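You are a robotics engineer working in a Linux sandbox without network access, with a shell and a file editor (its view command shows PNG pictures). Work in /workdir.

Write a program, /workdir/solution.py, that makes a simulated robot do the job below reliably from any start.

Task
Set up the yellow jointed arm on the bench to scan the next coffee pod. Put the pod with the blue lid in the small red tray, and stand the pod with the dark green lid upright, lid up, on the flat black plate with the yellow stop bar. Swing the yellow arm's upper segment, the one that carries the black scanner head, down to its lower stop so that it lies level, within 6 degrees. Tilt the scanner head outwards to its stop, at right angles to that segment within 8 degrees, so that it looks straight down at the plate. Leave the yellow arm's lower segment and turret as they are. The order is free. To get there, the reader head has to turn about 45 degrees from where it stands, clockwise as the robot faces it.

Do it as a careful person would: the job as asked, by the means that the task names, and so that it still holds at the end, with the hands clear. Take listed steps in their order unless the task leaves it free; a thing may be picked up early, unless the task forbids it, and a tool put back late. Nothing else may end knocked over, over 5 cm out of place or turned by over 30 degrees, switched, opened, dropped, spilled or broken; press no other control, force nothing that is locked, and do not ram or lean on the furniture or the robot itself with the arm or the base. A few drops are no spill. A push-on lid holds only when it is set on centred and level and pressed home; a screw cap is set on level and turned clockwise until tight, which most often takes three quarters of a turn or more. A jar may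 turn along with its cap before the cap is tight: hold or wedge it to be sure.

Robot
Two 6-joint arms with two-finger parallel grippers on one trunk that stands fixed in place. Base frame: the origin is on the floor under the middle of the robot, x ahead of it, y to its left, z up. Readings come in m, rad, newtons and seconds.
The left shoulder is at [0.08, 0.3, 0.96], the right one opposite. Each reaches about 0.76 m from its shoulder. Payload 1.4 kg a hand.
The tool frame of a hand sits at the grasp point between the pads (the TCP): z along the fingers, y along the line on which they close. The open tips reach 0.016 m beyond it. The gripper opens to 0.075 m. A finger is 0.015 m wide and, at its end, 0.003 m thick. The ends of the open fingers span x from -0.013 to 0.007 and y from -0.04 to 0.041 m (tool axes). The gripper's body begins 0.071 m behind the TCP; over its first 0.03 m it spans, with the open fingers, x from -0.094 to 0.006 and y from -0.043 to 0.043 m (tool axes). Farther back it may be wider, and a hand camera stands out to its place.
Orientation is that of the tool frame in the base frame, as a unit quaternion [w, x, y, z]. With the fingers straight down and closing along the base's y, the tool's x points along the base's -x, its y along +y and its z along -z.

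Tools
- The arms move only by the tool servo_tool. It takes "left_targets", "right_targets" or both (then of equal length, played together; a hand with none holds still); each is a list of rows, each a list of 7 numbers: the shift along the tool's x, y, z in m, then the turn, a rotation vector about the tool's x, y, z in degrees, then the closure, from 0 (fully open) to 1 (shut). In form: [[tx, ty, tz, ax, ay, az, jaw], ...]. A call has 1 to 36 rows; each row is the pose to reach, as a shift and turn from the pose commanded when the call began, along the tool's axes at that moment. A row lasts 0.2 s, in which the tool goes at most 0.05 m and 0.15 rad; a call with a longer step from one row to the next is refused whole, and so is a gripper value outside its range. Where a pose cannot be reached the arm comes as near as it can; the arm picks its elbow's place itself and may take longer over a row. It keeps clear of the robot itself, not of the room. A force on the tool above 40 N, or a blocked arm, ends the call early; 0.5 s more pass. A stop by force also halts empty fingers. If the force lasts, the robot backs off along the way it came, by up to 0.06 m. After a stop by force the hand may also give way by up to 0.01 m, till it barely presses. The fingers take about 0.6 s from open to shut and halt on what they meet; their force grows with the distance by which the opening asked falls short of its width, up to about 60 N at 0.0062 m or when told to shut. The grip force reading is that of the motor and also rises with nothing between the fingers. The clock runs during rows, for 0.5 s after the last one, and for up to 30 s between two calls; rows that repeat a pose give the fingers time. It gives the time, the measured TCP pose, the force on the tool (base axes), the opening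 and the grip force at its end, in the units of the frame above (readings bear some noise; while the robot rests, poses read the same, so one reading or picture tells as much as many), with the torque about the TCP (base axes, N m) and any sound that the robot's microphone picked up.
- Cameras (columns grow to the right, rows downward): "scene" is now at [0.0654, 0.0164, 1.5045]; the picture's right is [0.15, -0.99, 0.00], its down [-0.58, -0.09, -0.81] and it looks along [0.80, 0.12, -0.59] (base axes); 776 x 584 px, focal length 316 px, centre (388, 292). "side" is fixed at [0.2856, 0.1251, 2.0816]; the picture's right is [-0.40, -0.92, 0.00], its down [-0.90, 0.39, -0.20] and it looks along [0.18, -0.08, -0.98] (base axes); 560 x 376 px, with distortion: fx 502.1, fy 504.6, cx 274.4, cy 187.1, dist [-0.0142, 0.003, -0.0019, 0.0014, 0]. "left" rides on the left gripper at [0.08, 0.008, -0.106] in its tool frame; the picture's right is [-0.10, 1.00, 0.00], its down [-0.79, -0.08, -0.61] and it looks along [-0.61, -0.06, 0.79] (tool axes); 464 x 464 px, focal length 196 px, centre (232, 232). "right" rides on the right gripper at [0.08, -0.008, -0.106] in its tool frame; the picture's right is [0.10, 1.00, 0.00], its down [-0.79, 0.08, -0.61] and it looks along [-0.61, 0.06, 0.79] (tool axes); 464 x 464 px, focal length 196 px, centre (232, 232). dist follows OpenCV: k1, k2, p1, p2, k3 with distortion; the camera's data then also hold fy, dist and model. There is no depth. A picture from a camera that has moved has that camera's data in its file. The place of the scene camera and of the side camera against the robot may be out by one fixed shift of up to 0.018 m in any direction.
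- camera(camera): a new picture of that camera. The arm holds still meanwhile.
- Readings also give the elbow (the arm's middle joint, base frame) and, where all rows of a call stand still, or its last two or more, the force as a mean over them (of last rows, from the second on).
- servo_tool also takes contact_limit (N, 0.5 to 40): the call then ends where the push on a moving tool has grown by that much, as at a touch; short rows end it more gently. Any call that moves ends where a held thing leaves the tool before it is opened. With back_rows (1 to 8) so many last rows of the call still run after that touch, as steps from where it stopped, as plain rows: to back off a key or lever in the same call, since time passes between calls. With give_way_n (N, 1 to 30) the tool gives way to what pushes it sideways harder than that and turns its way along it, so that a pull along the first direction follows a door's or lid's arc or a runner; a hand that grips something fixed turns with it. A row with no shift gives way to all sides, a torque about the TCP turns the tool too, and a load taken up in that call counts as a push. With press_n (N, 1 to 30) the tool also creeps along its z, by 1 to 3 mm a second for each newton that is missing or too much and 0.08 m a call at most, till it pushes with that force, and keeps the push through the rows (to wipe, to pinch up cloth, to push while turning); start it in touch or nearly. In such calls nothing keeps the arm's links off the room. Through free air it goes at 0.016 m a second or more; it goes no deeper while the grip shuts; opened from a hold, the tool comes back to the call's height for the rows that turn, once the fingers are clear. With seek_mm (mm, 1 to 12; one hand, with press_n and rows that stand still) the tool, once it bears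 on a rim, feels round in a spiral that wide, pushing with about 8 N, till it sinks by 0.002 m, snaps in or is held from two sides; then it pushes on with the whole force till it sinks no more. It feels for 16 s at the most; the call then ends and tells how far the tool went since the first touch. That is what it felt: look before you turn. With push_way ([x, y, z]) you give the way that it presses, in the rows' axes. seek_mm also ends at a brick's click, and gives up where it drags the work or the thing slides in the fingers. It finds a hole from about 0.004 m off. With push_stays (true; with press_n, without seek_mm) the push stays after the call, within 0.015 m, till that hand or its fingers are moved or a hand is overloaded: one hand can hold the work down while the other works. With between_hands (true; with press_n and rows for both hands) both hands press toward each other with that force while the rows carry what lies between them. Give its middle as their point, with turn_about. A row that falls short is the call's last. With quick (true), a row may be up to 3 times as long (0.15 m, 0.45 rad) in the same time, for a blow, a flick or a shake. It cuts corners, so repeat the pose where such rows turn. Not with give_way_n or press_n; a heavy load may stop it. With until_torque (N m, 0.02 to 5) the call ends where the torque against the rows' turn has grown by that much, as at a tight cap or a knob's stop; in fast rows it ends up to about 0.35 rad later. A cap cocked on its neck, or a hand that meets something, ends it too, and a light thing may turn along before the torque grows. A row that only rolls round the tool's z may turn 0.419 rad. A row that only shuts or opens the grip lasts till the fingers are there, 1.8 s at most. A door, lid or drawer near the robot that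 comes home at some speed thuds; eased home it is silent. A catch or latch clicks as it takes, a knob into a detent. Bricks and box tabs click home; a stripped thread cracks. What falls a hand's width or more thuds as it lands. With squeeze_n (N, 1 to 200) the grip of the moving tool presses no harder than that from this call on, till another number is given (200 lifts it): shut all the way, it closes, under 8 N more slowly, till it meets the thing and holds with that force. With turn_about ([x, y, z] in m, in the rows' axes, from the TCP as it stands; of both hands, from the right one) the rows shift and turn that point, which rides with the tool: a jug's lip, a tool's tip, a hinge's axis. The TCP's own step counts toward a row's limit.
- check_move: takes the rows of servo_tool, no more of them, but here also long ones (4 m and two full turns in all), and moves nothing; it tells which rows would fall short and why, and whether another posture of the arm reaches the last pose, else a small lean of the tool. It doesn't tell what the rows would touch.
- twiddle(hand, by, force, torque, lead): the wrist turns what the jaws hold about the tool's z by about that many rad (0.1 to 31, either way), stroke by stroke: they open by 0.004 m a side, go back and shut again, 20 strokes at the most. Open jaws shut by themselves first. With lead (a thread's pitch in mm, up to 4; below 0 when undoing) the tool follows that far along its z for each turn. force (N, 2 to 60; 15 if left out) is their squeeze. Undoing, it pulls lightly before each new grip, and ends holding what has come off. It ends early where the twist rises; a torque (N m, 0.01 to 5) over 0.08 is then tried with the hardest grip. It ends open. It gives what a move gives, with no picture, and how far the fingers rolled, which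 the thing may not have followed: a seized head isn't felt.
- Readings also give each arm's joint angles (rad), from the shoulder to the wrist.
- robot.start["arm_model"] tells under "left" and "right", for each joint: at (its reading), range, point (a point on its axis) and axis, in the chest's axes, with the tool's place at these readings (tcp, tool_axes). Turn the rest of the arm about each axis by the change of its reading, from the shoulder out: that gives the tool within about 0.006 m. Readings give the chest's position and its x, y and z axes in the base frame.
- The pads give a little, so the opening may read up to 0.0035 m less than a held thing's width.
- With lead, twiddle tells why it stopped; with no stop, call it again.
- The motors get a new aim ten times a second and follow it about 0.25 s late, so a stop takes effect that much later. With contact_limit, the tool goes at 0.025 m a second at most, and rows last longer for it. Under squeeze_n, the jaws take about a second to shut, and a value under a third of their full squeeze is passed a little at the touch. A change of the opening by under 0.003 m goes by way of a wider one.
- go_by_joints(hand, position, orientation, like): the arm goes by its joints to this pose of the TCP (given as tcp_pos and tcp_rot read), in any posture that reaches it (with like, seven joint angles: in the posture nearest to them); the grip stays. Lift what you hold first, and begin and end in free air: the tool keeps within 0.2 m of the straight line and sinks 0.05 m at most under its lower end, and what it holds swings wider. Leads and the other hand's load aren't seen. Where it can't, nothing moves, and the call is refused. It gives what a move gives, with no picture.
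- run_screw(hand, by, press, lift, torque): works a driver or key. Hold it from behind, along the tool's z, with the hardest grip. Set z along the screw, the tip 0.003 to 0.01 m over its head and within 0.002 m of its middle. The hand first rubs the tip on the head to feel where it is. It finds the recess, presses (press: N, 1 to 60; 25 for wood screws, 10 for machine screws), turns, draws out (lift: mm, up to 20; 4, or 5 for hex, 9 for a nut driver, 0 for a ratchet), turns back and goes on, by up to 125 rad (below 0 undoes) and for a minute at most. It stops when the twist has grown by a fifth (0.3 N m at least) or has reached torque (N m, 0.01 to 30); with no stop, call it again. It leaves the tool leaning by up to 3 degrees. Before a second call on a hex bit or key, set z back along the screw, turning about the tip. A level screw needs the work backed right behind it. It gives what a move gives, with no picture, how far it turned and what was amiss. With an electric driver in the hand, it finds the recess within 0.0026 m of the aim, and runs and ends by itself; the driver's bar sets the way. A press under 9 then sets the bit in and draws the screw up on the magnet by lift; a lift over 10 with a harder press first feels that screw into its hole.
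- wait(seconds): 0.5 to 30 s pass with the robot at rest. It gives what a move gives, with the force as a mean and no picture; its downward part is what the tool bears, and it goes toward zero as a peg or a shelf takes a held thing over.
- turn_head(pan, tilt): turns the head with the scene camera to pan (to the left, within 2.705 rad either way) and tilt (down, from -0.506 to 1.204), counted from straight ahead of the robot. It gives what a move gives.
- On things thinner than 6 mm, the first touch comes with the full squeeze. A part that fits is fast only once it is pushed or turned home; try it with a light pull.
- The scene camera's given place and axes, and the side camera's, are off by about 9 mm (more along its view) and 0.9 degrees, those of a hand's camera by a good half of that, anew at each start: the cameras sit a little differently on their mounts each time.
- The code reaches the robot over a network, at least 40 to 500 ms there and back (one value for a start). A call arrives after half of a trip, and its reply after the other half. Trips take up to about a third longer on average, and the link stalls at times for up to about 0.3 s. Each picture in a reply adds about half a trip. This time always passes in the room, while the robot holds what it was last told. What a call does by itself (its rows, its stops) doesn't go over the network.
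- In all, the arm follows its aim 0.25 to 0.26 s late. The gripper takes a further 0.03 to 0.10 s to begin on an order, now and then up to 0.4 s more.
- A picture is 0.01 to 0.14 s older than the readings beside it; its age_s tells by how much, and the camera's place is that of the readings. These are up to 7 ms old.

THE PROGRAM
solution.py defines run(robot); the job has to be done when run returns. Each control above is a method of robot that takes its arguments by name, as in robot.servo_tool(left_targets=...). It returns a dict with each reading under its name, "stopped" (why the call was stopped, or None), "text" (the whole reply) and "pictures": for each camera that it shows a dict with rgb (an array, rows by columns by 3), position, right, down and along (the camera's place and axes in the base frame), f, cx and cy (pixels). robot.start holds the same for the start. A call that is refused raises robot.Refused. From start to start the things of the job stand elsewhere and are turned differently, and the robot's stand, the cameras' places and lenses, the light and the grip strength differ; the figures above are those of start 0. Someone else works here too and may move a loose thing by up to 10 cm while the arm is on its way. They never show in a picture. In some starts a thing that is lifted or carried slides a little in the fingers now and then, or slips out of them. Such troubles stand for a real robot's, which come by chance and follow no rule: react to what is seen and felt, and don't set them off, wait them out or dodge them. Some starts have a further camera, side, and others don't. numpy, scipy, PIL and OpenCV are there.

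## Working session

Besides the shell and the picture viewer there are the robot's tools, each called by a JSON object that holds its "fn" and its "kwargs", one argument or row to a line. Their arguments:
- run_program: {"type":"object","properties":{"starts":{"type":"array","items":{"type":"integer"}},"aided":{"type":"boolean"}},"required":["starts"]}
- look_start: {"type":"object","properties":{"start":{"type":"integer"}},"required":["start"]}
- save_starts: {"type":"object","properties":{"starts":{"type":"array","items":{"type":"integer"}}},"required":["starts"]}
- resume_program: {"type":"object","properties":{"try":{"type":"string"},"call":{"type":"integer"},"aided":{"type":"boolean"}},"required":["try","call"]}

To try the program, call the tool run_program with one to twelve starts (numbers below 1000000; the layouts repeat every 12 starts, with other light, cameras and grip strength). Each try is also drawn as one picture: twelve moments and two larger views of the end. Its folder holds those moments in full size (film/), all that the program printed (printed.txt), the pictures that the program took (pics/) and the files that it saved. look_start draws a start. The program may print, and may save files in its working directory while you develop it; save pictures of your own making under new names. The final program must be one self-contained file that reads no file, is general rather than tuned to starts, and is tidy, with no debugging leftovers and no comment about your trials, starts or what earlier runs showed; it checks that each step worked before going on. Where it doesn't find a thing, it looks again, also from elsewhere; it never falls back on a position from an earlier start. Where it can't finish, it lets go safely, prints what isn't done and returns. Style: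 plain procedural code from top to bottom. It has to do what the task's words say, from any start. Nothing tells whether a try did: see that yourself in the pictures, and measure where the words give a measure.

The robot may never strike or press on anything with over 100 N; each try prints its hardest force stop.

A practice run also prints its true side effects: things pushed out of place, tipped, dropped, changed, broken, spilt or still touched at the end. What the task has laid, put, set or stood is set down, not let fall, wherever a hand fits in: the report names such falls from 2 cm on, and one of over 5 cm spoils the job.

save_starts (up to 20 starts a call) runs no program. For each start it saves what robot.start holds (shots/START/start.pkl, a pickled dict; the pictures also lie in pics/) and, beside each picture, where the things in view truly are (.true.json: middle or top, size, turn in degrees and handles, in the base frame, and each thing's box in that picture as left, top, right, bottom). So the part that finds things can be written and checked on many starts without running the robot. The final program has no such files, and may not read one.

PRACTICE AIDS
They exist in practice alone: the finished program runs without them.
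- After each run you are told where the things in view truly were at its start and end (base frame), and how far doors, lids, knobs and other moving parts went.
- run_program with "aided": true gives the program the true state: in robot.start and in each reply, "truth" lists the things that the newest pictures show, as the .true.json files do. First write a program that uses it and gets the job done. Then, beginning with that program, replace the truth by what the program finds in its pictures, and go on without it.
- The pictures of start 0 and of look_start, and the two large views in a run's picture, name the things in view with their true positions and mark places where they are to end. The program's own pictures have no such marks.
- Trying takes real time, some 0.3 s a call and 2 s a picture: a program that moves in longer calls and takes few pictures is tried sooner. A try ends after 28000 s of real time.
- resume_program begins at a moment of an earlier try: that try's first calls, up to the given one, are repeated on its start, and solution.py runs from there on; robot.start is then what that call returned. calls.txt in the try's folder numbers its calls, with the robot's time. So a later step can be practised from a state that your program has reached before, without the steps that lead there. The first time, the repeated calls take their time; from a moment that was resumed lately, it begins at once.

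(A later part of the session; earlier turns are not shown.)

View /workdir/runs/006_start0/film.png

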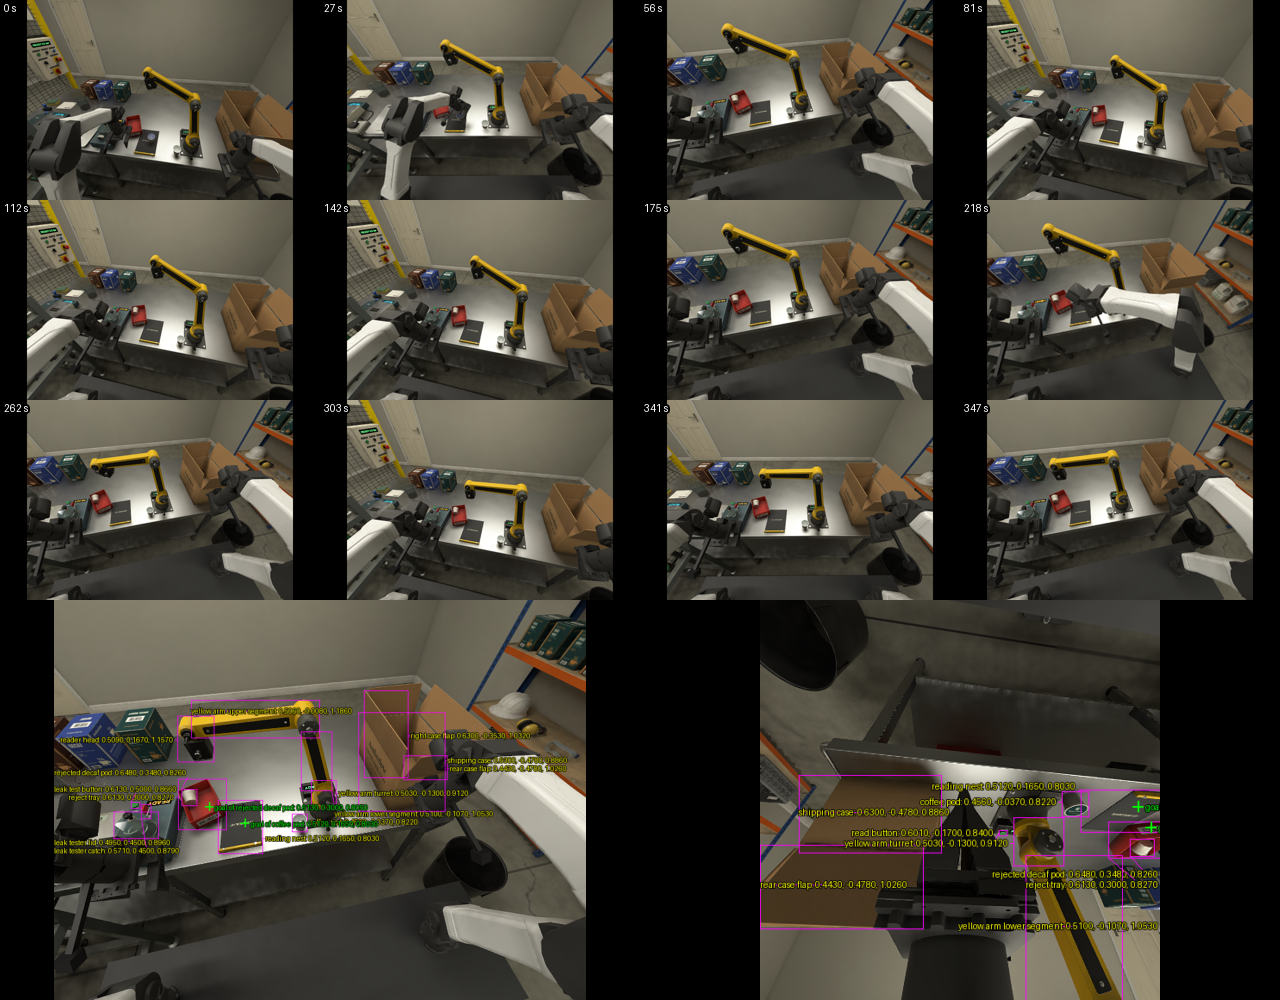

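```bash
cd /workdir && ls && wc -l src/* && cat src/a_head.py src/b_vis.py src/c_shapes.py
```

```text
build.sh
dev
mont.py
pics
runs
shots
solution.py
src
start0
tools_list.py
v
   42 src/a_head.py
  143 src/b_vis.py
  120 src/c_shapes.py
  100 src/d_move.py
   98 src/e_room.py
  192 src/f_look.py
  160 src/g_pods.py
  111 src/h_arm.py
   53 src/x_run.py
   19 src/y_debug.py
 1038 total
"""Swap the pods in the scanning cell and fold the yellow arm out over the plate.

Places are kept in the cell's frame: origin on the floor under the yellow arm's turret, x away from the
robot, y from the turret to the plate. Each picture is tied to that frame by matching the cell's edges.
"""
import cv2
import numpy as np
from scipy.spatial.transform import Rotation as Rot

X, Y, Z = np.eye(3)
LIGHT, YELLOW, RED, RIM = range(4)
SIDE = {"left": 1.0, "right": -1.0}
OPEN = 0.075
BENCH = 0.8
POD_HEIGHT, POD_RADIUS, LID_RADIUS = 0.045, 0.025, 0.0219
PLATE, PLATE_HALF = np.array([0.0, 0.295, BENCH + 0.003]), np.array([0.094, 0.067])
TRAY_HALF, TRAY_FLOOR, TRAY_RIM = np.array([0.085, 0.055]), BENCH + 0.005, BENCH + 0.051
SHOULDER_HUB = np.array([0.0, 0.0, BENCH + 0.13])
LOWER = np.array([0.0, np.sin(np.radians(10)), np.cos(np.radians(10))])
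ELBOW_HUB = SHOULDER_HUB + 0.26 * LOWER


def unit(v):
    v = np.asarray(v, float)
    return v / np.maximum(np.linalg.norm(v, axis=-1, keepdims=True), 1e-12)


def turn(axis, degrees):
    return cv2.Rodrigues(np.asarray(axis, float) * np.radians(degrees))[0]


def spin(vector):
    return cv2.Rodrigues(np.asarray(vector, float))[0]


def aim(heading, tilt, roll=0.0):
    """Tool axes: fingers down, then tilted forward, then swung to the heading."""
    return turn(Z, heading) @ turn(Y, -tilt) @ np.diag([-1.0, 1.0, -1.0]) @ turn(Z, roll)


def grid(*axes):
    return np.stack(np.meshgrid(*axes, indexing="ij"), -1).reshape(-1, len(axes)).astype(float)


# ---- Pictures and edge matching. An outline's rows: point, tangent, way in which the picture rises, channel.

def make_view(picture):
    rgb = np.asarray(picture["rgb"], np.float32)
    r, g, b = rgb[..., 0], rgb[..., 1], rgb[..., 2]
    gain = 120 / (cv2.GaussianBlur(rgb.mean(2), (0, 0), 12) + 30)
    maps = [16 * np.sqrt(rgb.mean(2) + 4), gain * (np.minimum(r, g) - b), gain * (r - g), 16 * np.sqrt(r + 4)]
    return {"rgb": rgb, "maps": maps, "slopes": {}, "hidden": np.zeros(r.shape, np.float32), "f": float(picture["f"]),
            "mid": np.array([picture["cx"], picture["cy"]]) - 0.5, "pos": np.array(picture["position"], float),
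            "axes": np.array([picture["right"], picture["down"], picture["along"]], float).T}


def project(view, points):
    local = (np.asarray(points, float) - view["pos"]) @ view["axes"]
    depth = local[..., 2:]
    return np.where(depth > 0.02, view["mid"] + view["f"] * local[..., :2] / np.maximum(depth, 0.02), -1e4)


def on_level(view, uv, height):
    """The points at this height that the pixels show."""
    rays = np.c_[(uv - view["mid"]) / view["f"], np.ones(len(uv))] @ view["axes"].T
    return view["pos"] + rays * ((height - view["pos"][2]) / np.minimum(rays[:, 2:], -1e-3))


def sample(image, uv):
    flat = uv.reshape(-1, 2).astype(np.float32)
    padded = np.concatenate([flat, np.zeros((1024 - len(flat) % 1024, 2), np.float32)]).reshape(-1, 1024, 2)
    out = cv2.remap(image, padded, None, cv2.INTER_LINEAR, borderMode=cv2.BORDER_REPLICATE)
    return out.reshape((-1,) + image.shape[2:])[:len(flat)].reshape(uv.shape[:-1] + image.shape[2:])


def in_sight(view, uv):
    rows, cols = view["hidden"].shape
    return (uv > 3).all(-1) & (uv[..., 0] < cols - 4) & (uv[..., 1] < rows - 4) & (sample(view["hidden"], uv) < 0.5)


def hide(view, points):
    """Mark the part of the picture that a convex body with these corners covers."""
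    uv = project(view, points)
    uv = uv[uv[:, 0] > -5e3].astype(np.int32)
    if len(uv) > 2:
        cv2.fillConvexPoly(view["hidden"], cv2.convexHull(uv), 1.0)


def line(a, b, count, rising, channel=LIGHT):
    a, b = np.asarray(a, float), np.asarray(b, float)
    points = a + (b - a) * np.linspace(0, 1, count)[:, None]
    return np.c_[points, np.tile(np.r_[unit(b - a), rising, channel], (count, 1))]


def arc(centre, u, v, radius, degrees, sign=1, channel=LIGHT):
    a = np.radians(np.asarray(degrees, float))[:, None]
    out = np.cos(a) * u + np.sin(a) * v
    return np.c_[centre + radius * out, np.cos(a) * v - np.sin(a) * u, sign * out, np.full(len(a), channel)]


def displaced(points, centre, moves):
    """The points after each move: a shift, and a rotation vector about the centre."""
    moves = np.atleast_2d(moves)
    return (points - centre) @ Rot.from_rotvec(-moves[:, 3:]).as_matrix() + centre + moves[:, None, :3]


def corrected(view, centre, move):
    """The view to which things in their own place look as the moved ones look to this one."""
    back = spin(-move[3:])
    return dict(view, pos=back @ (view["pos"] - centre - move[:3]) + centre, axes=back @ view["axes"])


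def edge_pixels(view, outline, centre, moves):
    p = outline[:, :3]
    uv, ahead, aside = (project(view, displaced(q, centre, moves))
                        for q in (p, p + 1e-3 * outline[:, 3:6], p + 1e-3 * outline[:, 6:9]))
    normal = unit(ahead - uv)[..., ::-1] * [-1, 1]
    return uv, normal * np.sign(((aside - uv) * normal).sum(-1, keepdims=True))


def edge_scores(view, outline, centre, moves, blur):
    """Mean edge strength along the outline, from 0 to 1, for each of the moves."""
    if len(moves) > 1000:
        return np.concatenate([edge_scores(view, outline, centre, moves[k:k + 1000], blur) for k in range(0, len(moves), 1000)])
    if blur not in view["slopes"]:
        soft = [cv2.GaussianBlur(m, (0, 0), blur) for m in view["maps"]]
        view["slopes"][blur] = [np.dstack(np.gradient(m)[::-1]) * np.float32(2.5 * np.hypot(blur, 0.8)) for m in soft]
    uv, normal = edge_pixels(view, outline, centre, moves)
    score = np.zeros(uv.shape[:2])
    for channel in np.unique(outline[:, 9]).astype(int):
        own = outline[:, 9] == channel
        slope = sample(view["slopes"][blur][channel], uv[:, own])
        size = np.linalg.norm(slope, axis=-1)
        agree = np.maximum((slope * normal[:, own]).sum(-1) / (size + 1e-6), 0) ** 2
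        score[:, own] = agree * agree * agree * size / (size + 12.0)
    return (score * in_sight(view, uv)).mean(1)


def edge_offsets(view, outline, uv, normal, reach):
    """How far along its normal each outline pixel is from an edge, and whether it has one."""
    steps = np.arange(-reach - 1, reach + 1.01, 0.25)
    at = (uv[:, None, None] + steps[None, :, None, None] * normal[:, None, None]
          + np.array([-1.0, 0, 1])[None, None, :, None] * (normal[:, ::-1] * [-1, 1])[:, None, None])
    profile = np.zeros(at.shape[:2])
    for channel in np.unique(outline[:, 9]).astype(int):
        own = outline[:, 9] == channel
        profile[own] = sample(view["maps"][channel], at[own]).mean(2)
    rise, steps = profile[:, 8:] - profile[:, :-8], steps[4:-4]
    best = np.argmax(rise * np.exp(-0.5 * (steps / reach) ** 2), 1)
    rows, inner = np.arange(len(best)), np.clip(best, 2, len(steps) - 3)
    lo, top, hi = rise[rows, inner - 2], rise[rows, inner], rise[rows, inner + 2]
    offset = steps[inner] + 0.5 * np.clip(0.5 * (hi - lo) / np.maximum(2 * top - lo - hi, 1e-3), -1, 1)
    return offset, (top > 7) & (best == inner) & in_sight(view, uv)


def refine(view, outline, centre, draw, spread, reaches=(4, 3, 2, 2), noise=1.5):
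    """Settle the move spread @ draw on the nearest edges."""
    for reach in reaches:
        move = spread @ draw
        uv, normal = (a[0] for a in edge_pixels(view, outline, centre, move))
        offset, found = edge_offsets(view, outline, uv, normal, reach)
        nudged = project(view, displaced(outline[:, :3], centre, move + 1e-5 * np.eye(6)))
        slopes = ((nudged - uv) * normal).sum(-1).T / 1e-5 @ spread
        step = np.zeros(len(draw))
        for _ in range(4):
            weight = found / (1 + ((offset - slopes @ step) / (0.3 * reach)) ** 2) / noise ** 2
            info = slopes.T @ (slopes * weight[:, None]) + np.eye(len(draw))
            step = np.linalg.solve(info, slopes.T @ (weight * offset) - draw)
        draw = draw + step
    hits = found & (np.abs(offset - slopes @ step) < 1.0)
    return {"move": spread @ draw, "cov": spread @ np.linalg.solve(info, spread.T), "hits": hits,
            "seen": in_sight(view, uv), "merit": hits.sum() - 0.5 * draw @ draw}


def match(view, outline, centre, spread, tries=2000, blurs=(4.0, 2.5, 1.5), noise=1.5):
    """The move that lays the outline on the picture's edges; spread is a root of its covariance."""
    rng = np.random.default_rng(0)
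    size = spread.shape[1]
    draws = np.r_[np.zeros((1, size)), rng.normal(size=(tries, size))]
    for blur, width in zip(blurs, (0.35, 0.18, 0.09)):
        score = edge_scores(view, outline, centre, draws @ spread.T, blur) * np.exp(-0.004 * (draws ** 2).sum(1))
        best = draws[np.argsort(-score)[:tries // 60]]
        draws = np.r_[best, np.repeat(best, 25, 0) + width * rng.normal(size=(25 * len(best), size))]
    fits = [refine(view, outline, centre, draw, spread, noise=noise) for draw in [np.zeros(size), *best[:16:3]]]
    return max(fits, key=lambda fit: fit["merit"])


# ---- The shapes of the cell and of the hand.

def wrist_hub(lift):
    return ELBOW_HUB + turn(X, lift) @ [0.0, 0.25, 0.0]


def bar_sides(start, along, half_x, half_n, ends, eye, count, sign, channel):
    """The two long silhouette edges, seen from eye, of a bar that lies in the yellow arm's plane."""
    across = np.cross(X, along)
    corners = [start + sx * half_x * X + sn * half_n * across for sx in (1, -1) for sn in (1, -1)]
    side = unit(np.cross(along, start - eye))
    order = np.argsort([unit(np.cross(along, c - eye)) @ np.cross(along, side) for c in corners])
    return [line(corners[k] + ends[0] * along, corners[k] + ends[1] * along, count, s * sign * side, channel)
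            for k, s in ((order[0], -1), (order[-1], 1))]


def segment_outline(start, along, half_x, half_n, panel, first, ends, eye):
    """A yellow segment's silhouette, but for its dull underside, and the black panel on its near face."""
    across, face = np.cross(X, along), start - half_x * X
    parts = [edge for edge in bar_sides(start, along, half_x, half_n, ends, eye, 10, -1, YELLOW)
             if edge[0, 0] < 0 or (edge[0, :3] - start) @ across * across[2] > -0.5 * half_n]
    if unit(eye - face - 0.12 * along)[0] < -0.25:
        parts += [line(face + s * panel * across + ends[0] * along, face + s * panel * across + ends[1] * along, 12, s * across, YELLOW)
                  for s in (1, -1)]
        parts += [line(face + first * along + 0.005 * across, face + first * along - 0.005 * across, 4, -along, YELLOW)]
    return parts


def base_outline(eye):
    """The parts of the cell that stay put: plate, stop bar, foot, turret and lower segment."""
    y, z, half = PLATE[1], BENCH, PLATE_HALF[1]
    parts = segment_outline(SHOULDER_HUB, LOWER, 0.0193, 0.0221, 0.0134, 0.0437, (0.065, 0.195), eye)
    for s in (1, -1):
        edge = z + 0.003 * (s * (eye[1] - y) < half)
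        parts += [line([-0.07, y + s * half, edge], [0.088, y + s * half, edge], 12, s * Y)]
    foot = z + 0.006 * (eye[1] < 0.069)
    turret = arc([0, 0, z + 0.064], X, Y, 0.0416, np.degrees(np.arctan2(eye[1], eye[0])) + np.arange(-60, 61, 12), channel=YELLOW)
    turret[:, 6:9] = Z
    return np.concatenate(parts + [
        line([0.0938, y - 0.06, z + 0.003], [0.0938, y + 0.06, z + 0.003], 10, X),
        line([-0.0912, y - 0.04, z + 0.0165], [-0.0912, y + 0.04, z + 0.0165], 7, -X, YELLOW),
        line([-0.0985, y - 0.06, z + 0.003], [-0.0985, y + 0.06, z + 0.003], 7, X, YELLOW),
        line([-0.0685, -0.06, z], [-0.0685, 0.06, z], 8, -X),
        line([-0.06, 0.069, foot], [0.115, 0.069, foot], 12, Y), turret])


def upper_outline(lift, eye):
    along = turn(X, lift) @ Y
    return np.concatenate(segment_outline(ELBOW_HUB, along, 0.0166, 0.0168, 0.0103, 0.0374, (0.055, 0.18), eye)
                          + [arc(wrist_hub(lift) - 0.0233 * X, along, np.cross(X, along), 0.0126, range(-40, 200, 24), channel=YELLOW)])


def head_outline(lift, fold, eye):
    along = turn(X, lift - fold) @ -Z
    across, end = np.cross(X, along), wrist_hub(lift) - 0.019 * X + 0.0703 * along
    return np.concatenate(bar_sides(wrist_hub(lift), along, 0.019, 0.0204, (0.045, 0.068), eye, 6, 1, LIGHT)
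                          + [line(end - 0.014 * across, end + 0.014 * across, 6, along)])


def lid_outline(top):
    return arc(top, X, Y, LID_RADIUS, range(0, 360, 15), channel=RIM)


def tray_outline(tray, eye):
    centre, axes = tray
    parts = []
    for k in (0, 1):
        for s in (1, -1):
            out, along = s * axes[:, k], 0.8 * TRAY_HALF[1 - k] * axes[:, 1 - k]
            middle = centre + TRAY_HALF[k] * out
            middle = middle + 0.002 * (Z - out) if (eye - middle) @ out > 0 else middle + (TRAY_RIM - BENCH) * Z
            parts += [line(middle - along, middle + along, 12, -out, RED)]
    return np.concatenate(parts)


def finger_outline(side):
    """The open fingers as the hand's own camera sees them, in the tool frame."""
    parts = [line([0.007, side * 0.008, -0.0601], [0.007, side * 0.022, -0.0601], 5, Z)]
    for s in (1, -1):
        parts += [line([0.007, s * 0.0398, 0.01], [0.007, s * 0.0428, -0.006], 5, s * Y),
                  line([0.007, s * 0.0443, -0.012], [0.007, s * 0.0586, -0.045], 10, s * Y),
                  line([0.007, s * 0.0596, -0.05], [0.007, s * 0.061, -0.059], 4, s * Y),
                  line([-0.016, s * 0.0374, 0.008], [-0.042, s * 0.0388, -0.023], 10, -s * Y),
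                  line([0.007, s * 0.0385, 0.016], [0.007, s * 0.0395, 0.016], 3, Z)]
    return np.concatenate(parts)


FINGER = np.array([[0.005, 0.002, 0.014], [-0.011, 0.002, 0.014], [0.004, 0.003, 0.0], [-0.02, 0.003, 0.0],
                   [0.004, 0.011, -0.02], [-0.034, 0.009, -0.02], [0.004, 0.02, -0.04], [-0.05, 0.018, -0.04],
                   [0.004, 0.024, -0.058], [-0.045, 0.024, -0.058], [-0.092, 0.024, -0.058],
                   [0.004, 0.024, -0.07], [-0.092, 0.024, -0.07]])
BODY = np.array([[x, y, z, 0.006] for x in (0.0, -0.045, -0.088) for y in (-0.04, 0.0, 0.04) for z in (-0.077, -0.09)]
                + [[-0.045, 0, z, 0.032] for z in (-0.115, -0.14, -0.17)]
                + [[0.02, 0, -0.115, 0.009], [0.05, 0, -0.115, 0.011], [0.088, 0, -0.116, 0.022]])


def arm_posture(hand, pos, rot):
    """For a TCP pose in the base frame: spheres along the arm, the reach to spare (m), and each joint's place and axis."""
    wrist = pos + rot @ [-0.0446, 0.0, -0.166]
    foot = np.array([0.06, 0.3 * SIDE[hand], 0.96])
    out = unit((wrist - foot) * [1, 1, 0])
    pitch_axis, tool = np.array([-out[1], out[0], 0.0]), rot[:, 2]
    sideways = tool @ pitch_axis
    link = unit(tool - sideways * pitch_axis)
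    yaw_axis = (link @ out) * Z - link[2] * out
    shoulder, knuckle = foot + 0.02 * out, wrist - 0.074 * link
    far = np.linalg.norm(knuckle - shoulder)
    along = (knuckle - shoulder) / far
    near = np.clip((far ** 2 + 0.264 ** 2 - 0.252 ** 2) / (2 * far), 0, 0.264)
    elbow = shoulder + near * along + np.sqrt(0.264 ** 2 - near ** 2) * ((along @ out) * Z - along[2] * out)
    forearm = knuckle - elbow
    pitch = np.arctan2(link @ out, -link[2]) - np.arctan2(forearm @ out, -forearm[2]) + 0.24
    roll = np.arccos(np.clip(-rot[:, 0] @ yaw_axis, -1, 1))
    lean = np.arctan2((elbow - shoulder) @ out, (elbow - shoulder)[2])
    angles = min(1.53 - abs(pitch), 1.4 - abs(np.arcsin(np.clip(sideways, -1, 1))), 2.05 - roll, 1.3 + lean, out[0])
    centres = np.r_[[wrist + 0.06 * yaw_axis, wrist - 0.035 * link], knuckle - np.linspace(0, 1, 6)[:, None] * forearm]
    joints = [(foot, Z), (shoulder, pitch_axis), (elbow, pitch_axis), (knuckle, pitch_axis), (wrist, yaw_axis), (wrist, tool)]
    return np.c_[centres, [0.04, 0.04, 0.04, 0.035, 0.035, 0.04, 0.045, 0.05]], min(0.516 - far, far - 0.12, 0.1 * angles), joints
```

```bash
cd /workdir && cat src/d_move.py src/e_room.py src/f_look.py
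```

```text
# ---- Moving. A hand's readings are off by its joints' offsets, by a shift of the cell and by a drifting rest;
# the hand camera's pictures narrow these down.

ERROR_SPREAD = np.r_[np.radians([1.0, 1.0, 1.0, 2.5, 2.5, 4.0]), [0.012] * 3, [0.003] * 3, np.radians([1.0] * 3)]
DRIFT = np.r_[[0.0] * 9, [0.008] * 3, np.radians([2.0] * 3)]


def read_pose(job, hand):
    w, x, y, z = job["reading"][hand + "_tcp_rot"]
    return np.array(job["reading"][hand + "_tcp_pos"], float), Rot.from_quat([x, y, z, w]).as_matrix()


def error_map(job, hand, pos, rot):
    """Takes the error state to the shift and turn of the hand in the cell, at this reading."""
    axes = job["cell"][1]
    places, joint_axes = map(np.array, zip(*arm_posture(hand, pos, rot)[2]))
    joints = np.c_[np.cross(joint_axes, pos - places) @ axes, joint_axes @ axes].T
    return np.c_[joints, np.eye(6)[:, :3], np.eye(6)]


def hand_pose(job, hand):
    """Where the hand truly is in the cell, as well as is known."""
    (pos, rot), (origin, axes) = read_pose(job, hand), job["cell"]
    error = error_map(job, hand, pos, rot) @ job["error"][hand]["mean"]
    return axes.T @ (pos - origin) + error[:3], spin(error[3:]) @ axes.T @ rot


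def as_read(job, hand, pos, rot):
    """The reading that belongs to a true pose in the cell."""
    origin, axes = job["cell"]
    read = origin + axes @ pos, axes @ rot
    for _ in range(2):
        error = error_map(job, hand, *read) @ job["error"][hand]["mean"]
        read = origin + axes @ (pos - error[:3]), axes @ spin(-error[3:]) @ rot
    return read


def angle_between(a, b):
    return np.degrees(np.arccos(np.clip((np.trace(a.T @ b) - 1) / 2, -1, 1)))


def blend(a, b, share):
    return a[0] + share * (b[0] - a[0]), a[1] @ spin(share * cv2.Rodrigues(a[1].T @ b[1])[0])


def path(poses, step, degrees=6.0):
    """Poses along straight lines, the first left out, no further apart than step and degrees."""
    out = []
    for a, b in zip(poses, poses[1:]):
        count = int(np.ceil(max(np.linalg.norm(b[0] - a[0]) / step, angle_between(a[1], b[1]) / degrees, 1)))
        out += [blend(a, b, k / count) for k in range(1, count + 1)]
    return out


def play(job, hand, poses, **options):
    """Command poses in the base frame, one a row. True if no stop ended them."""
    for first in range(0, len(poses), 36):
        pos, rot = job["command"][hand]
        part = poses[first:first + 36]
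        rows = [[*map(float, rot.T @ (p - pos)), *map(float, Rot.from_matrix(rot.T @ r).as_rotvec(degrees=True)), job["jaw"][hand]]
                for p, r in part]
        job["reading"] = job["robot"].servo_tool(**{hand + "_targets": rows}, **options)
        job["command"][hand] = part[-1]
        note("play", hand, len(rows), job["reading"][hand + "_ft_force"], job["reading"][hand + "_grip_width"], job["reading"]["stopped"])
        if job["reading"]["stopped"]:
            job["command"][hand] = read_pose(job, hand)
            return False
    return True


def move(job, hand, waypoints, step=0.03, **options):
    """Take the hand through poses in the cell along straight lines."""
    poses = path([job["command"][hand]] + [as_read(job, hand, *pose) for pose in waypoints], step)
    return play(job, hand, poses + poses[-1:], **options)


def settle(job, hand, pose, within=0.002):
    """Lead the command past a pose until the soft joints have brought the hand there."""
    goal = as_read(job, hand, *pose)
    for _ in range(3):
        pos, rot = read_pose(job, hand)
        miss, (led_pos, led_rot) = np.linalg.norm(goal[0] - pos), job["command"][hand]
        if miss < within or miss > 0.025:
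            break
        poses = path([(led_pos, led_rot), (led_pos + 0.9 * (goal[0] - pos), blend((pos, rot), goal, 0.7)[1] @ rot.T @ led_rot)], 0.01)
        if not play(job, hand, poses + poses[-1:]):
            return False
    note("settle", 1000 * (read_pose(job, hand)[0] - goal[0]))
    return np.linalg.norm(goal[0] - read_pose(job, hand)[0]) < within + 0.004


def opening(job, hand):
    return float(job["reading"][hand + "_grip_width"])


def set_jaw(job, hand, width, **options):
    job["jaw"][hand] = float(np.clip(1 - width / OPEN, 0, 1))
    return play(job, hand, [job["command"][hand]] * 4, **options)


# ---- Room to move in.

def block(centre, half, axes=np.eye(3), rounded=False):
    """An obstacle: a box, or a cylinder about the third of its axes."""
    return np.r_[centre, half, np.ravel(axes), rounded]


def obstacles(job, without=()):
    """The bench, the yellow arm, its neighbours and the loose things, in the cell frame."""
    upper, head, across = turn(X, job["lift"]), turn(X, job["lift"] - job["fold"]), turn(Y, 90)
    wrist = wrist_hub(job["lift"])
    parts = {"bench": [block([0.3, 0.2, BENCH - 0.04], [0.412, 1.0, 0.04])],
             "stop bar": [block([-0.092, PLATE[1], BENCH + 0.008], [0.007, 0.068, 0.008])],
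             "foot": [block([0.03, 0, BENCH + 0.004], [0.1, 0.07, 0.005]),
                      block([0.092, 0, BENCH + 0.019], [0.03, 0.064, 0.019]),
                      block([0.091, -0.04, BENCH + 0.04], [0.016, 0.016, 0.008], rounded=True),
                      block([0, 0, BENCH + 0.035], [0.054, 0.054, 0.035], rounded=True),
                      block([0, 0, BENCH + 0.08], [0.045, 0.045, 0.015], rounded=True)],
             "lower": [block(SHOULDER_HUB - 0.012 * X, [0.032, 0.032, 0.05], across, True),
                       block(SHOULDER_HUB + 0.13 * LOWER, [0.023, 0.13, 0.024], turn(X, 80)),
                       block(ELBOW_HUB - 0.014 * X, [0.032, 0.032, 0.046], across, True)],
             "upper": [block(ELBOW_HUB + upper @ [0, 0.135, 0], [0.019, 0.135, 0.019], upper)],
             "head": [block(wrist + head @ [-0.017, 0, -0.03], [0.039, 0.022, 0.044], head)],
             "leak tester": [block([0.025, 0.58, BENCH + 0.035], [0.12, 0.085, 0.035]),
                             block([0.0, 0.58, BENCH + 0.1], [0.065, 0.065, 0.047], rounded=True)],
             "case": [block([0.11, -0.37, BENCH + 0.145], [0.2, 0.16, 0.145])]}
    for colour, pod in job["pods"].items():
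        parts[colour] = [block(pod["centre"], [POD_RADIUS, POD_RADIUS, POD_HEIGHT / 2], pod["axes"], True)]
    if job["tray"]:
        centre, axes = job["tray"]
        parts["tray"] = [block(centre + s * (TRAY_HALF[k] - 0.003) * axes[:, k] + 0.027 * Z, [*np.where(np.arange(2) == k, 0.003, TRAY_HALF), 0.027], axes)
                         for k in (0, 1) for s in (1, -1)]
    return np.array([b for name, blocks in parts.items() if name not in without for b in blocks])


def gaps(spheres, blocks):
    """The gap between each sphere and the nearest obstacle."""
    local = np.abs((spheres[None, :, :3] - blocks[:, None, :3]) @ blocks[:, 6:15].reshape(-1, 3, 3))
    rounded = blocks[:, 15] > 0
    local[rounded, :, 0] = np.hypot(local[rounded, :, 0], local[rounded, :, 1])
    local[rounded, :, 1] = 0.0
    over = local - blocks[:, None, 3:6]
    return (np.linalg.norm(np.maximum(over, 0), axis=-1) + np.minimum(over.max(-1), 0)).min(0) - spheres[:, 3]


def hand_spheres(width):
    finger = np.c_[FINGER + [0, width / 2, 0], np.full(len(FINGER), 0.002)]
    return np.r_[finger, finger * [1, -1, 1, 1], BODY]


def room(job, hand, pose, shape, blocks):
    """The least gap (m) round the hand, of this shape, and its arm; below zero too where the arm can't reach."""
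    (pos, rot), (origin, axes) = pose, job["cell"]
    arm, spare, _ = arm_posture(hand, *as_read(job, hand, pos, rot))
    if spare < 0.002:
        return spare - 0.05
    arm[:, :3] = (arm[:, :3] - origin) @ axes
    return min(gaps(np.r_[np.c_[pos + shape[:, :3] @ rot.T, shape[:, 3]], arm], blocks).min(), 3 * spare)


def go(job, hand, goal, margin=0.03, load=None, step=0.03):
    """Take the hand to a pose by a way that keeps the margin, as far as both ends allow."""
    start, blocks = hand_pose(job, hand), obstacles(job)
    shape = hand_spheres(opening(job, hand)) if load is None else np.r_[hand_spheres(opening(job, hand)), load]
    ends = [(pose[0], room(job, hand, pose, shape, blocks) - 0.002) for pose in (start, goal)]
    rng, best, least = np.random.default_rng(0), None, np.inf
    for k in range(150):
        scatter = 0.02 + 0.15 * k / 150
        way = [blend(start, goal, share) for share in (rng.uniform(0, 0.4), rng.uniform(0.6, 1))] if k else []
        way = [(pos + scatter * (0.5 * rng.normal(size=3) + [-0.4, 0, 0.4]), rot) for pos, rot in way] + [goal]
        lack = 0.0
        for pose in path([start] + way, 0.025, 10):
            need = min(margin, *(gap + 0.15 * np.linalg.norm(pose[0] - pos) for pos, gap in ends))
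            lack = max(lack, need - room(job, hand, pose, shape, blocks))
            if lack >= least:
                break
        if lack < least:
            best, least = way, lack
        if least <= 0:
            break
    note("go", hand, goal[0] * 1000, "tries", k, "lack", least * 1000, "ends", [round(e[1] * 1000) for e in ends])
    return least < 0.6 * margin and move(job, hand, best, step)


def other(hand):
    return "right" if hand == "left" else "left"


def rest_pose(job, hand):
    origin, axes = job["cell"]
    return axes.T @ ([0.26, 0.33 * SIDE[hand], 0.99] - origin), axes.T @ aim(0, 15)


def park(job, hand):
    pose = rest_pose(job, hand)
    return np.linalg.norm(hand_pose(job, hand)[0] - pose[0]) < 0.04 or go(job, hand, pose)


# ---- Looking.

def picture(job, camera):
    return make_view(job["robot"].camera(camera=camera)["pictures"][camera])


def in_cell(view, cell):
    origin, axes = cell
    return dict(view, pos=axes.T @ (view["pos"] - origin), axes=axes.T @ view["axes"])


def find_cell(view):
    """The cell's origin and axes in the base frame, from a scene picture, or None."""
    guess = np.array([0.52, -0.2, 0.0])
    near = in_cell(view, (guess, np.eye(3)))
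    moves = grid(np.arange(-0.18, 0.2, 0.015), np.arange(-0.25, 0.26, 0.015), [0], [0], [0], np.radians(np.arange(-24, 25, 6)))
    scores = edge_scores(near, base_outline(near["pos"])[::2], PLATE / 2, moves, 4.0)
    fits = []
    for move in moves[np.argsort(-scores)[:40:4]]:
        axes = spin(move[3:])
        cell = guess + move[:3] + PLATE / 2 - axes @ PLATE / 2, axes
        seen = in_cell(view, cell)
        fits.append((match(seen, base_outline(seen["pos"]), PLATE / 2, np.diag([0.012, 0.012, 0.012, 0.01, 0.01, 0.04]), 300, (2.5, 1.5)), cell))
    fit, (origin, axes) = max(fits, key=lambda pair: pair[0]["merit"])
    note("cell", fit["hits"].sum(), fit["seen"].sum())
    if fit["hits"].mean() < 0.6:
        return None
    yaw = spin(fit["move"][3:] * Z)
    return origin + axes @ (fit["move"][:3] + PLATE / 2 - yaw @ PLATE / 2) * [1, 1, 0], axes @ yaw


def hide_hands(job, view):
    """Mask what the robot's own arms cover in a scene view."""
    origin, axes = job["cell"]
    corners = grid([-1, 1], [-1, 1], [-1, 1])
    for hand in SIDE:
        pos, rot = hand_pose(job, hand)
        hide(view, pos + hand_spheres(opening(job, hand))[:, :3] @ rot.T)
        for sphere in arm_posture(hand, *read_pose(job, hand))[0]:
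            hide(view, (sphere[:3] - origin) @ axes + 0.7 * sphere[3] * corners)


def scene_view(job):
    """A new scene picture, tied to the cell; None if the cell isn't made out in it."""
    view = in_cell(picture(job, "scene"), job["cell"])
    hide_hands(job, view)
    fit = match(view, base_outline(view["pos"]), view["pos"], np.diag([0.012] * 3 + [0.015] * 3), 1500, noise=1.0)
    note("scene", fit["hits"].sum(), fit["seen"].sum(), fit["move"][:3] * 1000)
    return corrected(view, view["pos"], fit["move"]) if fit["hits"].sum() > max(50, 0.6 * fit["seen"].sum()) else None


def hand_view(job, hand, load=None):
    """A new picture of a hand's camera, tied to the cell; where that works ("tied"), it also narrows down the hand's error."""
    view = in_cell(picture(job, hand), read_pose(job, hand))
    view["pos"] = view["pos"] + [-0.001, 0, 0.011]
    if hand not in job["mount"] and opening(job, hand) > OPEN - 0.002:
        fit = match(view, finger_outline(SIDE[hand]), view["pos"], np.diag([0.005, 0.005, 0.006] + [0.007] * 3), 1500)
        note("fingers", fit["hits"].sum(), fit["move"][:3] * 1000)
        if fit["hits"].mean() > 0.65:
            job["mount"][hand] = view["pos"].copy(), fit["move"]
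    view = corrected(view, *job["mount"].get(hand, (Z, np.zeros(6))))
    half = opening(job, hand) / 2
    for s in (1, -1):
        hide(view, np.r_[FINGER + [0.004, half + 0.002, 0.004], FINGER * [1, 0, 1] + [-0.004, half - 0.002, 0.004]] * [1, s, 1])
    hide(view, grid([0.01, -0.094], [-0.062, 0.062], [-0.057, -0.13]))
    if load is not None:
        hide(view, (load[:, None, :3] + 1.1 * load[:, None, 3:] * np.r_[np.eye(3), -np.eye(3), unit(grid([-1, 1], [-1, 1], [-1, 1]))]).reshape(-1, 3))
    (pos, rot), error = hand_pose(job, hand), job["error"][hand]
    view = dict(view, pos=pos + rot @ view["pos"], axes=rot @ view["axes"])
    travel = np.linalg.norm(pos - error["at"][0]) / 0.3 + angle_between(rot, error["at"][1]) / 90
    cov = error["cov"] + np.diag(DRIFT ** 2) * min(travel + 0.02, 1.0)
    onto = error_map(job, hand, *read_pose(job, hand))
    prior = onto @ cov @ onto.T
    outline = np.concatenate([base_outline(view["pos"]), upper_outline(job["lift"], view["pos"]), head_outline(job["lift"], job["fold"], view["pos"])]
                             + [lid_outline(pod["centre"] + POD_HEIGHT / 2 * Z) for pod in job["pods"].values() if upright(pod)]
                             + ([tray_outline(job["tray"], view["pos"])] if job["tray"] else []))
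    fit = match(view, outline, pos, np.linalg.cholesky(prior), 3000)
    note("hand", hand, fit["hits"].sum(), fit["seen"].sum(), fit["move"][:3] * 1000, np.degrees(fit["move"][3:]), "sd", np.sqrt(np.diag(fit["cov"])[:3]) * 1000)
    show(view, outline, pos, fit)
    if hand not in job["mount"] or fit["hits"].sum() < max(25, 0.5 * fit["seen"].sum()):
        return dict(view, tied=False)
    gain = cov @ onto.T @ np.linalg.inv(prior)
    change = -np.r_[spin(-fit["move"][3:]) @ fit["move"][:3], fit["move"][3:]]
    error.update(mean=error["mean"] + gain @ change, cov=cov - gain @ (prior - fit["cov"]) @ gain.T, at=(pos, rot))
    return dict(corrected(view, pos, fit["move"]), tied=True)


def best_angle(view, outline_at, angles):
    """The angle at which an outline lies best on the picture's edges, and the share of it that does."""
    still = np.zeros((1, 6))
    scores = np.array([edge_scores(view, outline_at(a), Z, still, 0.8)[0] for a in angles])
    weight = np.maximum(scores - 0.85 * scores.max(), 0) * (np.abs(angles - angles[np.argmax(scores)]) < 8)
    return float(angles @ weight / max(weight.sum(), 1e-9)), scores.max()


def measure_arm(job, view):
    """Read the upper segment's lift and the head's fold, in degrees, off a view. True if both show."""
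    lift, sure = best_angle(view, lambda a: upper_outline(a, view["pos"]), np.arange(-6, 66, 0.5))
    fold, sure_too = best_angle(view, lambda a: head_outline(lift, a, view["pos"]), np.arange(-40, 56, 1.0))
    note("arm", round(lift, 1), round(sure, 2), round(fold, 1), round(sure_too, 2))
    if sure > 0.35:
        job["lift"] = lift
    if sure > 0.35 and sure_too > 0.2:
        job["fold"] = fold
    return sure > 0.35 and sure_too > 0.2


def find_tray(view):
    """The red tray's middle on the bench and its axes, or None."""
    r, g, b = np.moveaxis(cv2.GaussianBlur(view["rgb"], (0, 0), 1), 2, 0)
    red = (r > 1.7 * g + 8) & (g < 1.35 * b + 8) & (view["hidden"] < 0.5)
    points = on_level(view, np.argwhere(red)[:, ::-1], BENCH + 0.03)
    points = points[np.linalg.norm(points - PLATE, axis=1) < 0.4]
    if len(points) < 200:
        return None
    centre = np.median(points, 0) * [1, 1, 0] + BENCH * Z
    fits = []
    for yaw in range(-90, 90, 30):
        tray = centre, turn(Z, yaw)
        fits.append((match(view, tray_outline(tray, view["pos"]), centre, np.diag([0.02, 0.02, 0, 0, 0, 0.25])[:, [0, 1, 5]], 240), tray))
    fit, tray = max(fits, key=lambda pair: pair[0]["merit"])
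    tray = centre + fit["move"][:3], spin(fit["move"][3:]) @ tray[1]
    fit = refine(view, tray_outline(tray, view["pos"]), tray[0], np.zeros(3), np.diag([0.01, 0.01, 0, 0, 0, 0.1])[:, [0, 1, 5]])
    note("tray", fit["hits"].sum(), fit["seen"].sum())
    return (tray[0] + fit["move"][:3], spin(fit["move"][3:]) @ tray[1]) if fit["hits"].sum() > max(20, 0.6 * fit["seen"].sum()) else None


def in_tray(job, point, inset=0.0):
    centre, axes = job["tray"]
    return bool((np.abs((point - centre) @ axes)[:2] < TRAY_HALF - inset).all())


def on_plate(point, inset=0.0):
    return bool((np.abs(point - PLATE)[:2] < PLATE_HALF - inset).all())


def upright(pod):
    return pod["axes"][2, 2] > 0.98


def floor_under(job, point):
    return TRAY_FLOOR if job["tray"] and in_tray(job, point) else PLATE[2] if on_plate(point, -0.01) else BENCH


def lid_tint(view, top, axes):
    """How far a lid's colour leans from its white rim's to blue, and to green."""
    disc = grid(np.linspace(-0.9, 0.9, 13), np.linspace(-0.9, 0.9, 13))
    disc = disc[np.linalg.norm(disc, axis=1) < 0.9] * LID_RADIUS @ axes[:, :2].T
    r, g, b = np.log(sample(view["rgb"], project(view, top + disc)).mean(0) + 5)
    rim = sample(view["rgb"], project(view, arc(top, axes[:, 0], axes[:, 1], 0.0236, range(0, 360, 15))[:, :3])).mean(0)
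    white = np.log(rim + 5)
    return b - g - (white[2] - white[1]), g - r - (white[1] - white[0])


def find_standing_pods(job, view, around, reach):
    """Pods that stand lid up within reach (along x and y) of a place, by colour."""
    level = np.array([around[0], around[1], BENCH + POD_HEIGHT + 0.002])
    step = np.linalg.norm(level - view["pos"]) / view["f"]
    moves = grid(np.arange(-reach[0], reach[0], step), np.arange(-reach[1], reach[1], step), [0], [0], [0], [0])
    scores, pods = edge_scores(view, lid_outline(level), level, moves, 0.8), {}
    for _ in range(6):
        k = np.argmax(scores)
        score, top = scores[k], level + moves[k, :3]
        scores[np.linalg.norm(moves - moves[k], axis=1) < 0.02] = 0
        top = on_level(view, project(view, top[None]), floor_under(job, top) + POD_HEIGHT)[0]
        fit = refine(view, lid_outline(top), top, np.zeros(3), np.diag([0.008, 0.008, 0.0015, 0, 0, 0])[:, :3], (2, 2, 1.5), 1.0)
        top = top + fit["move"][:3]
        blue, green = lid_tint(view, top, np.eye(3))
        if score > 0.45 and fit["hits"].mean() > 0.9:
            note("lid", top * 1000, round(score, 2), fit["hits"].sum(), round(blue, 2), round(green, 2))
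            pods.setdefault("blue" if blue > 0.07 else "green", {"centre": top - POD_HEIGHT / 2 * Z, "axes": np.eye(3)})
    return pods


def survey(job):
    """Park both hands and take in the whole cell with the head's camera. True if the cell was made out."""
    for hand in SIDE:
        park(job, hand)
    for pan, tilt in ((0.0, 0.8), (0.2, 0.7), (-0.2, 0.9)):
        if (pan, tilt) != job["gaze"]:
            job["reading"], job["gaze"] = job["robot"].turn_head(pan=pan, tilt=tilt), (pan, tilt)
        view = scene_view(job)
        if view is None:
            continue
        job["tray"] = find_tray(view)
        job["arm seen"] = measure_arm(job, view)
        job["pods"] = find_standing_pods(job, view, [0.08, 0.25], (0.2, 0.38))
        if job["tray"] and job["arm seen"] and len(job["pods"]) == 2:
            break
    return view is not None
```

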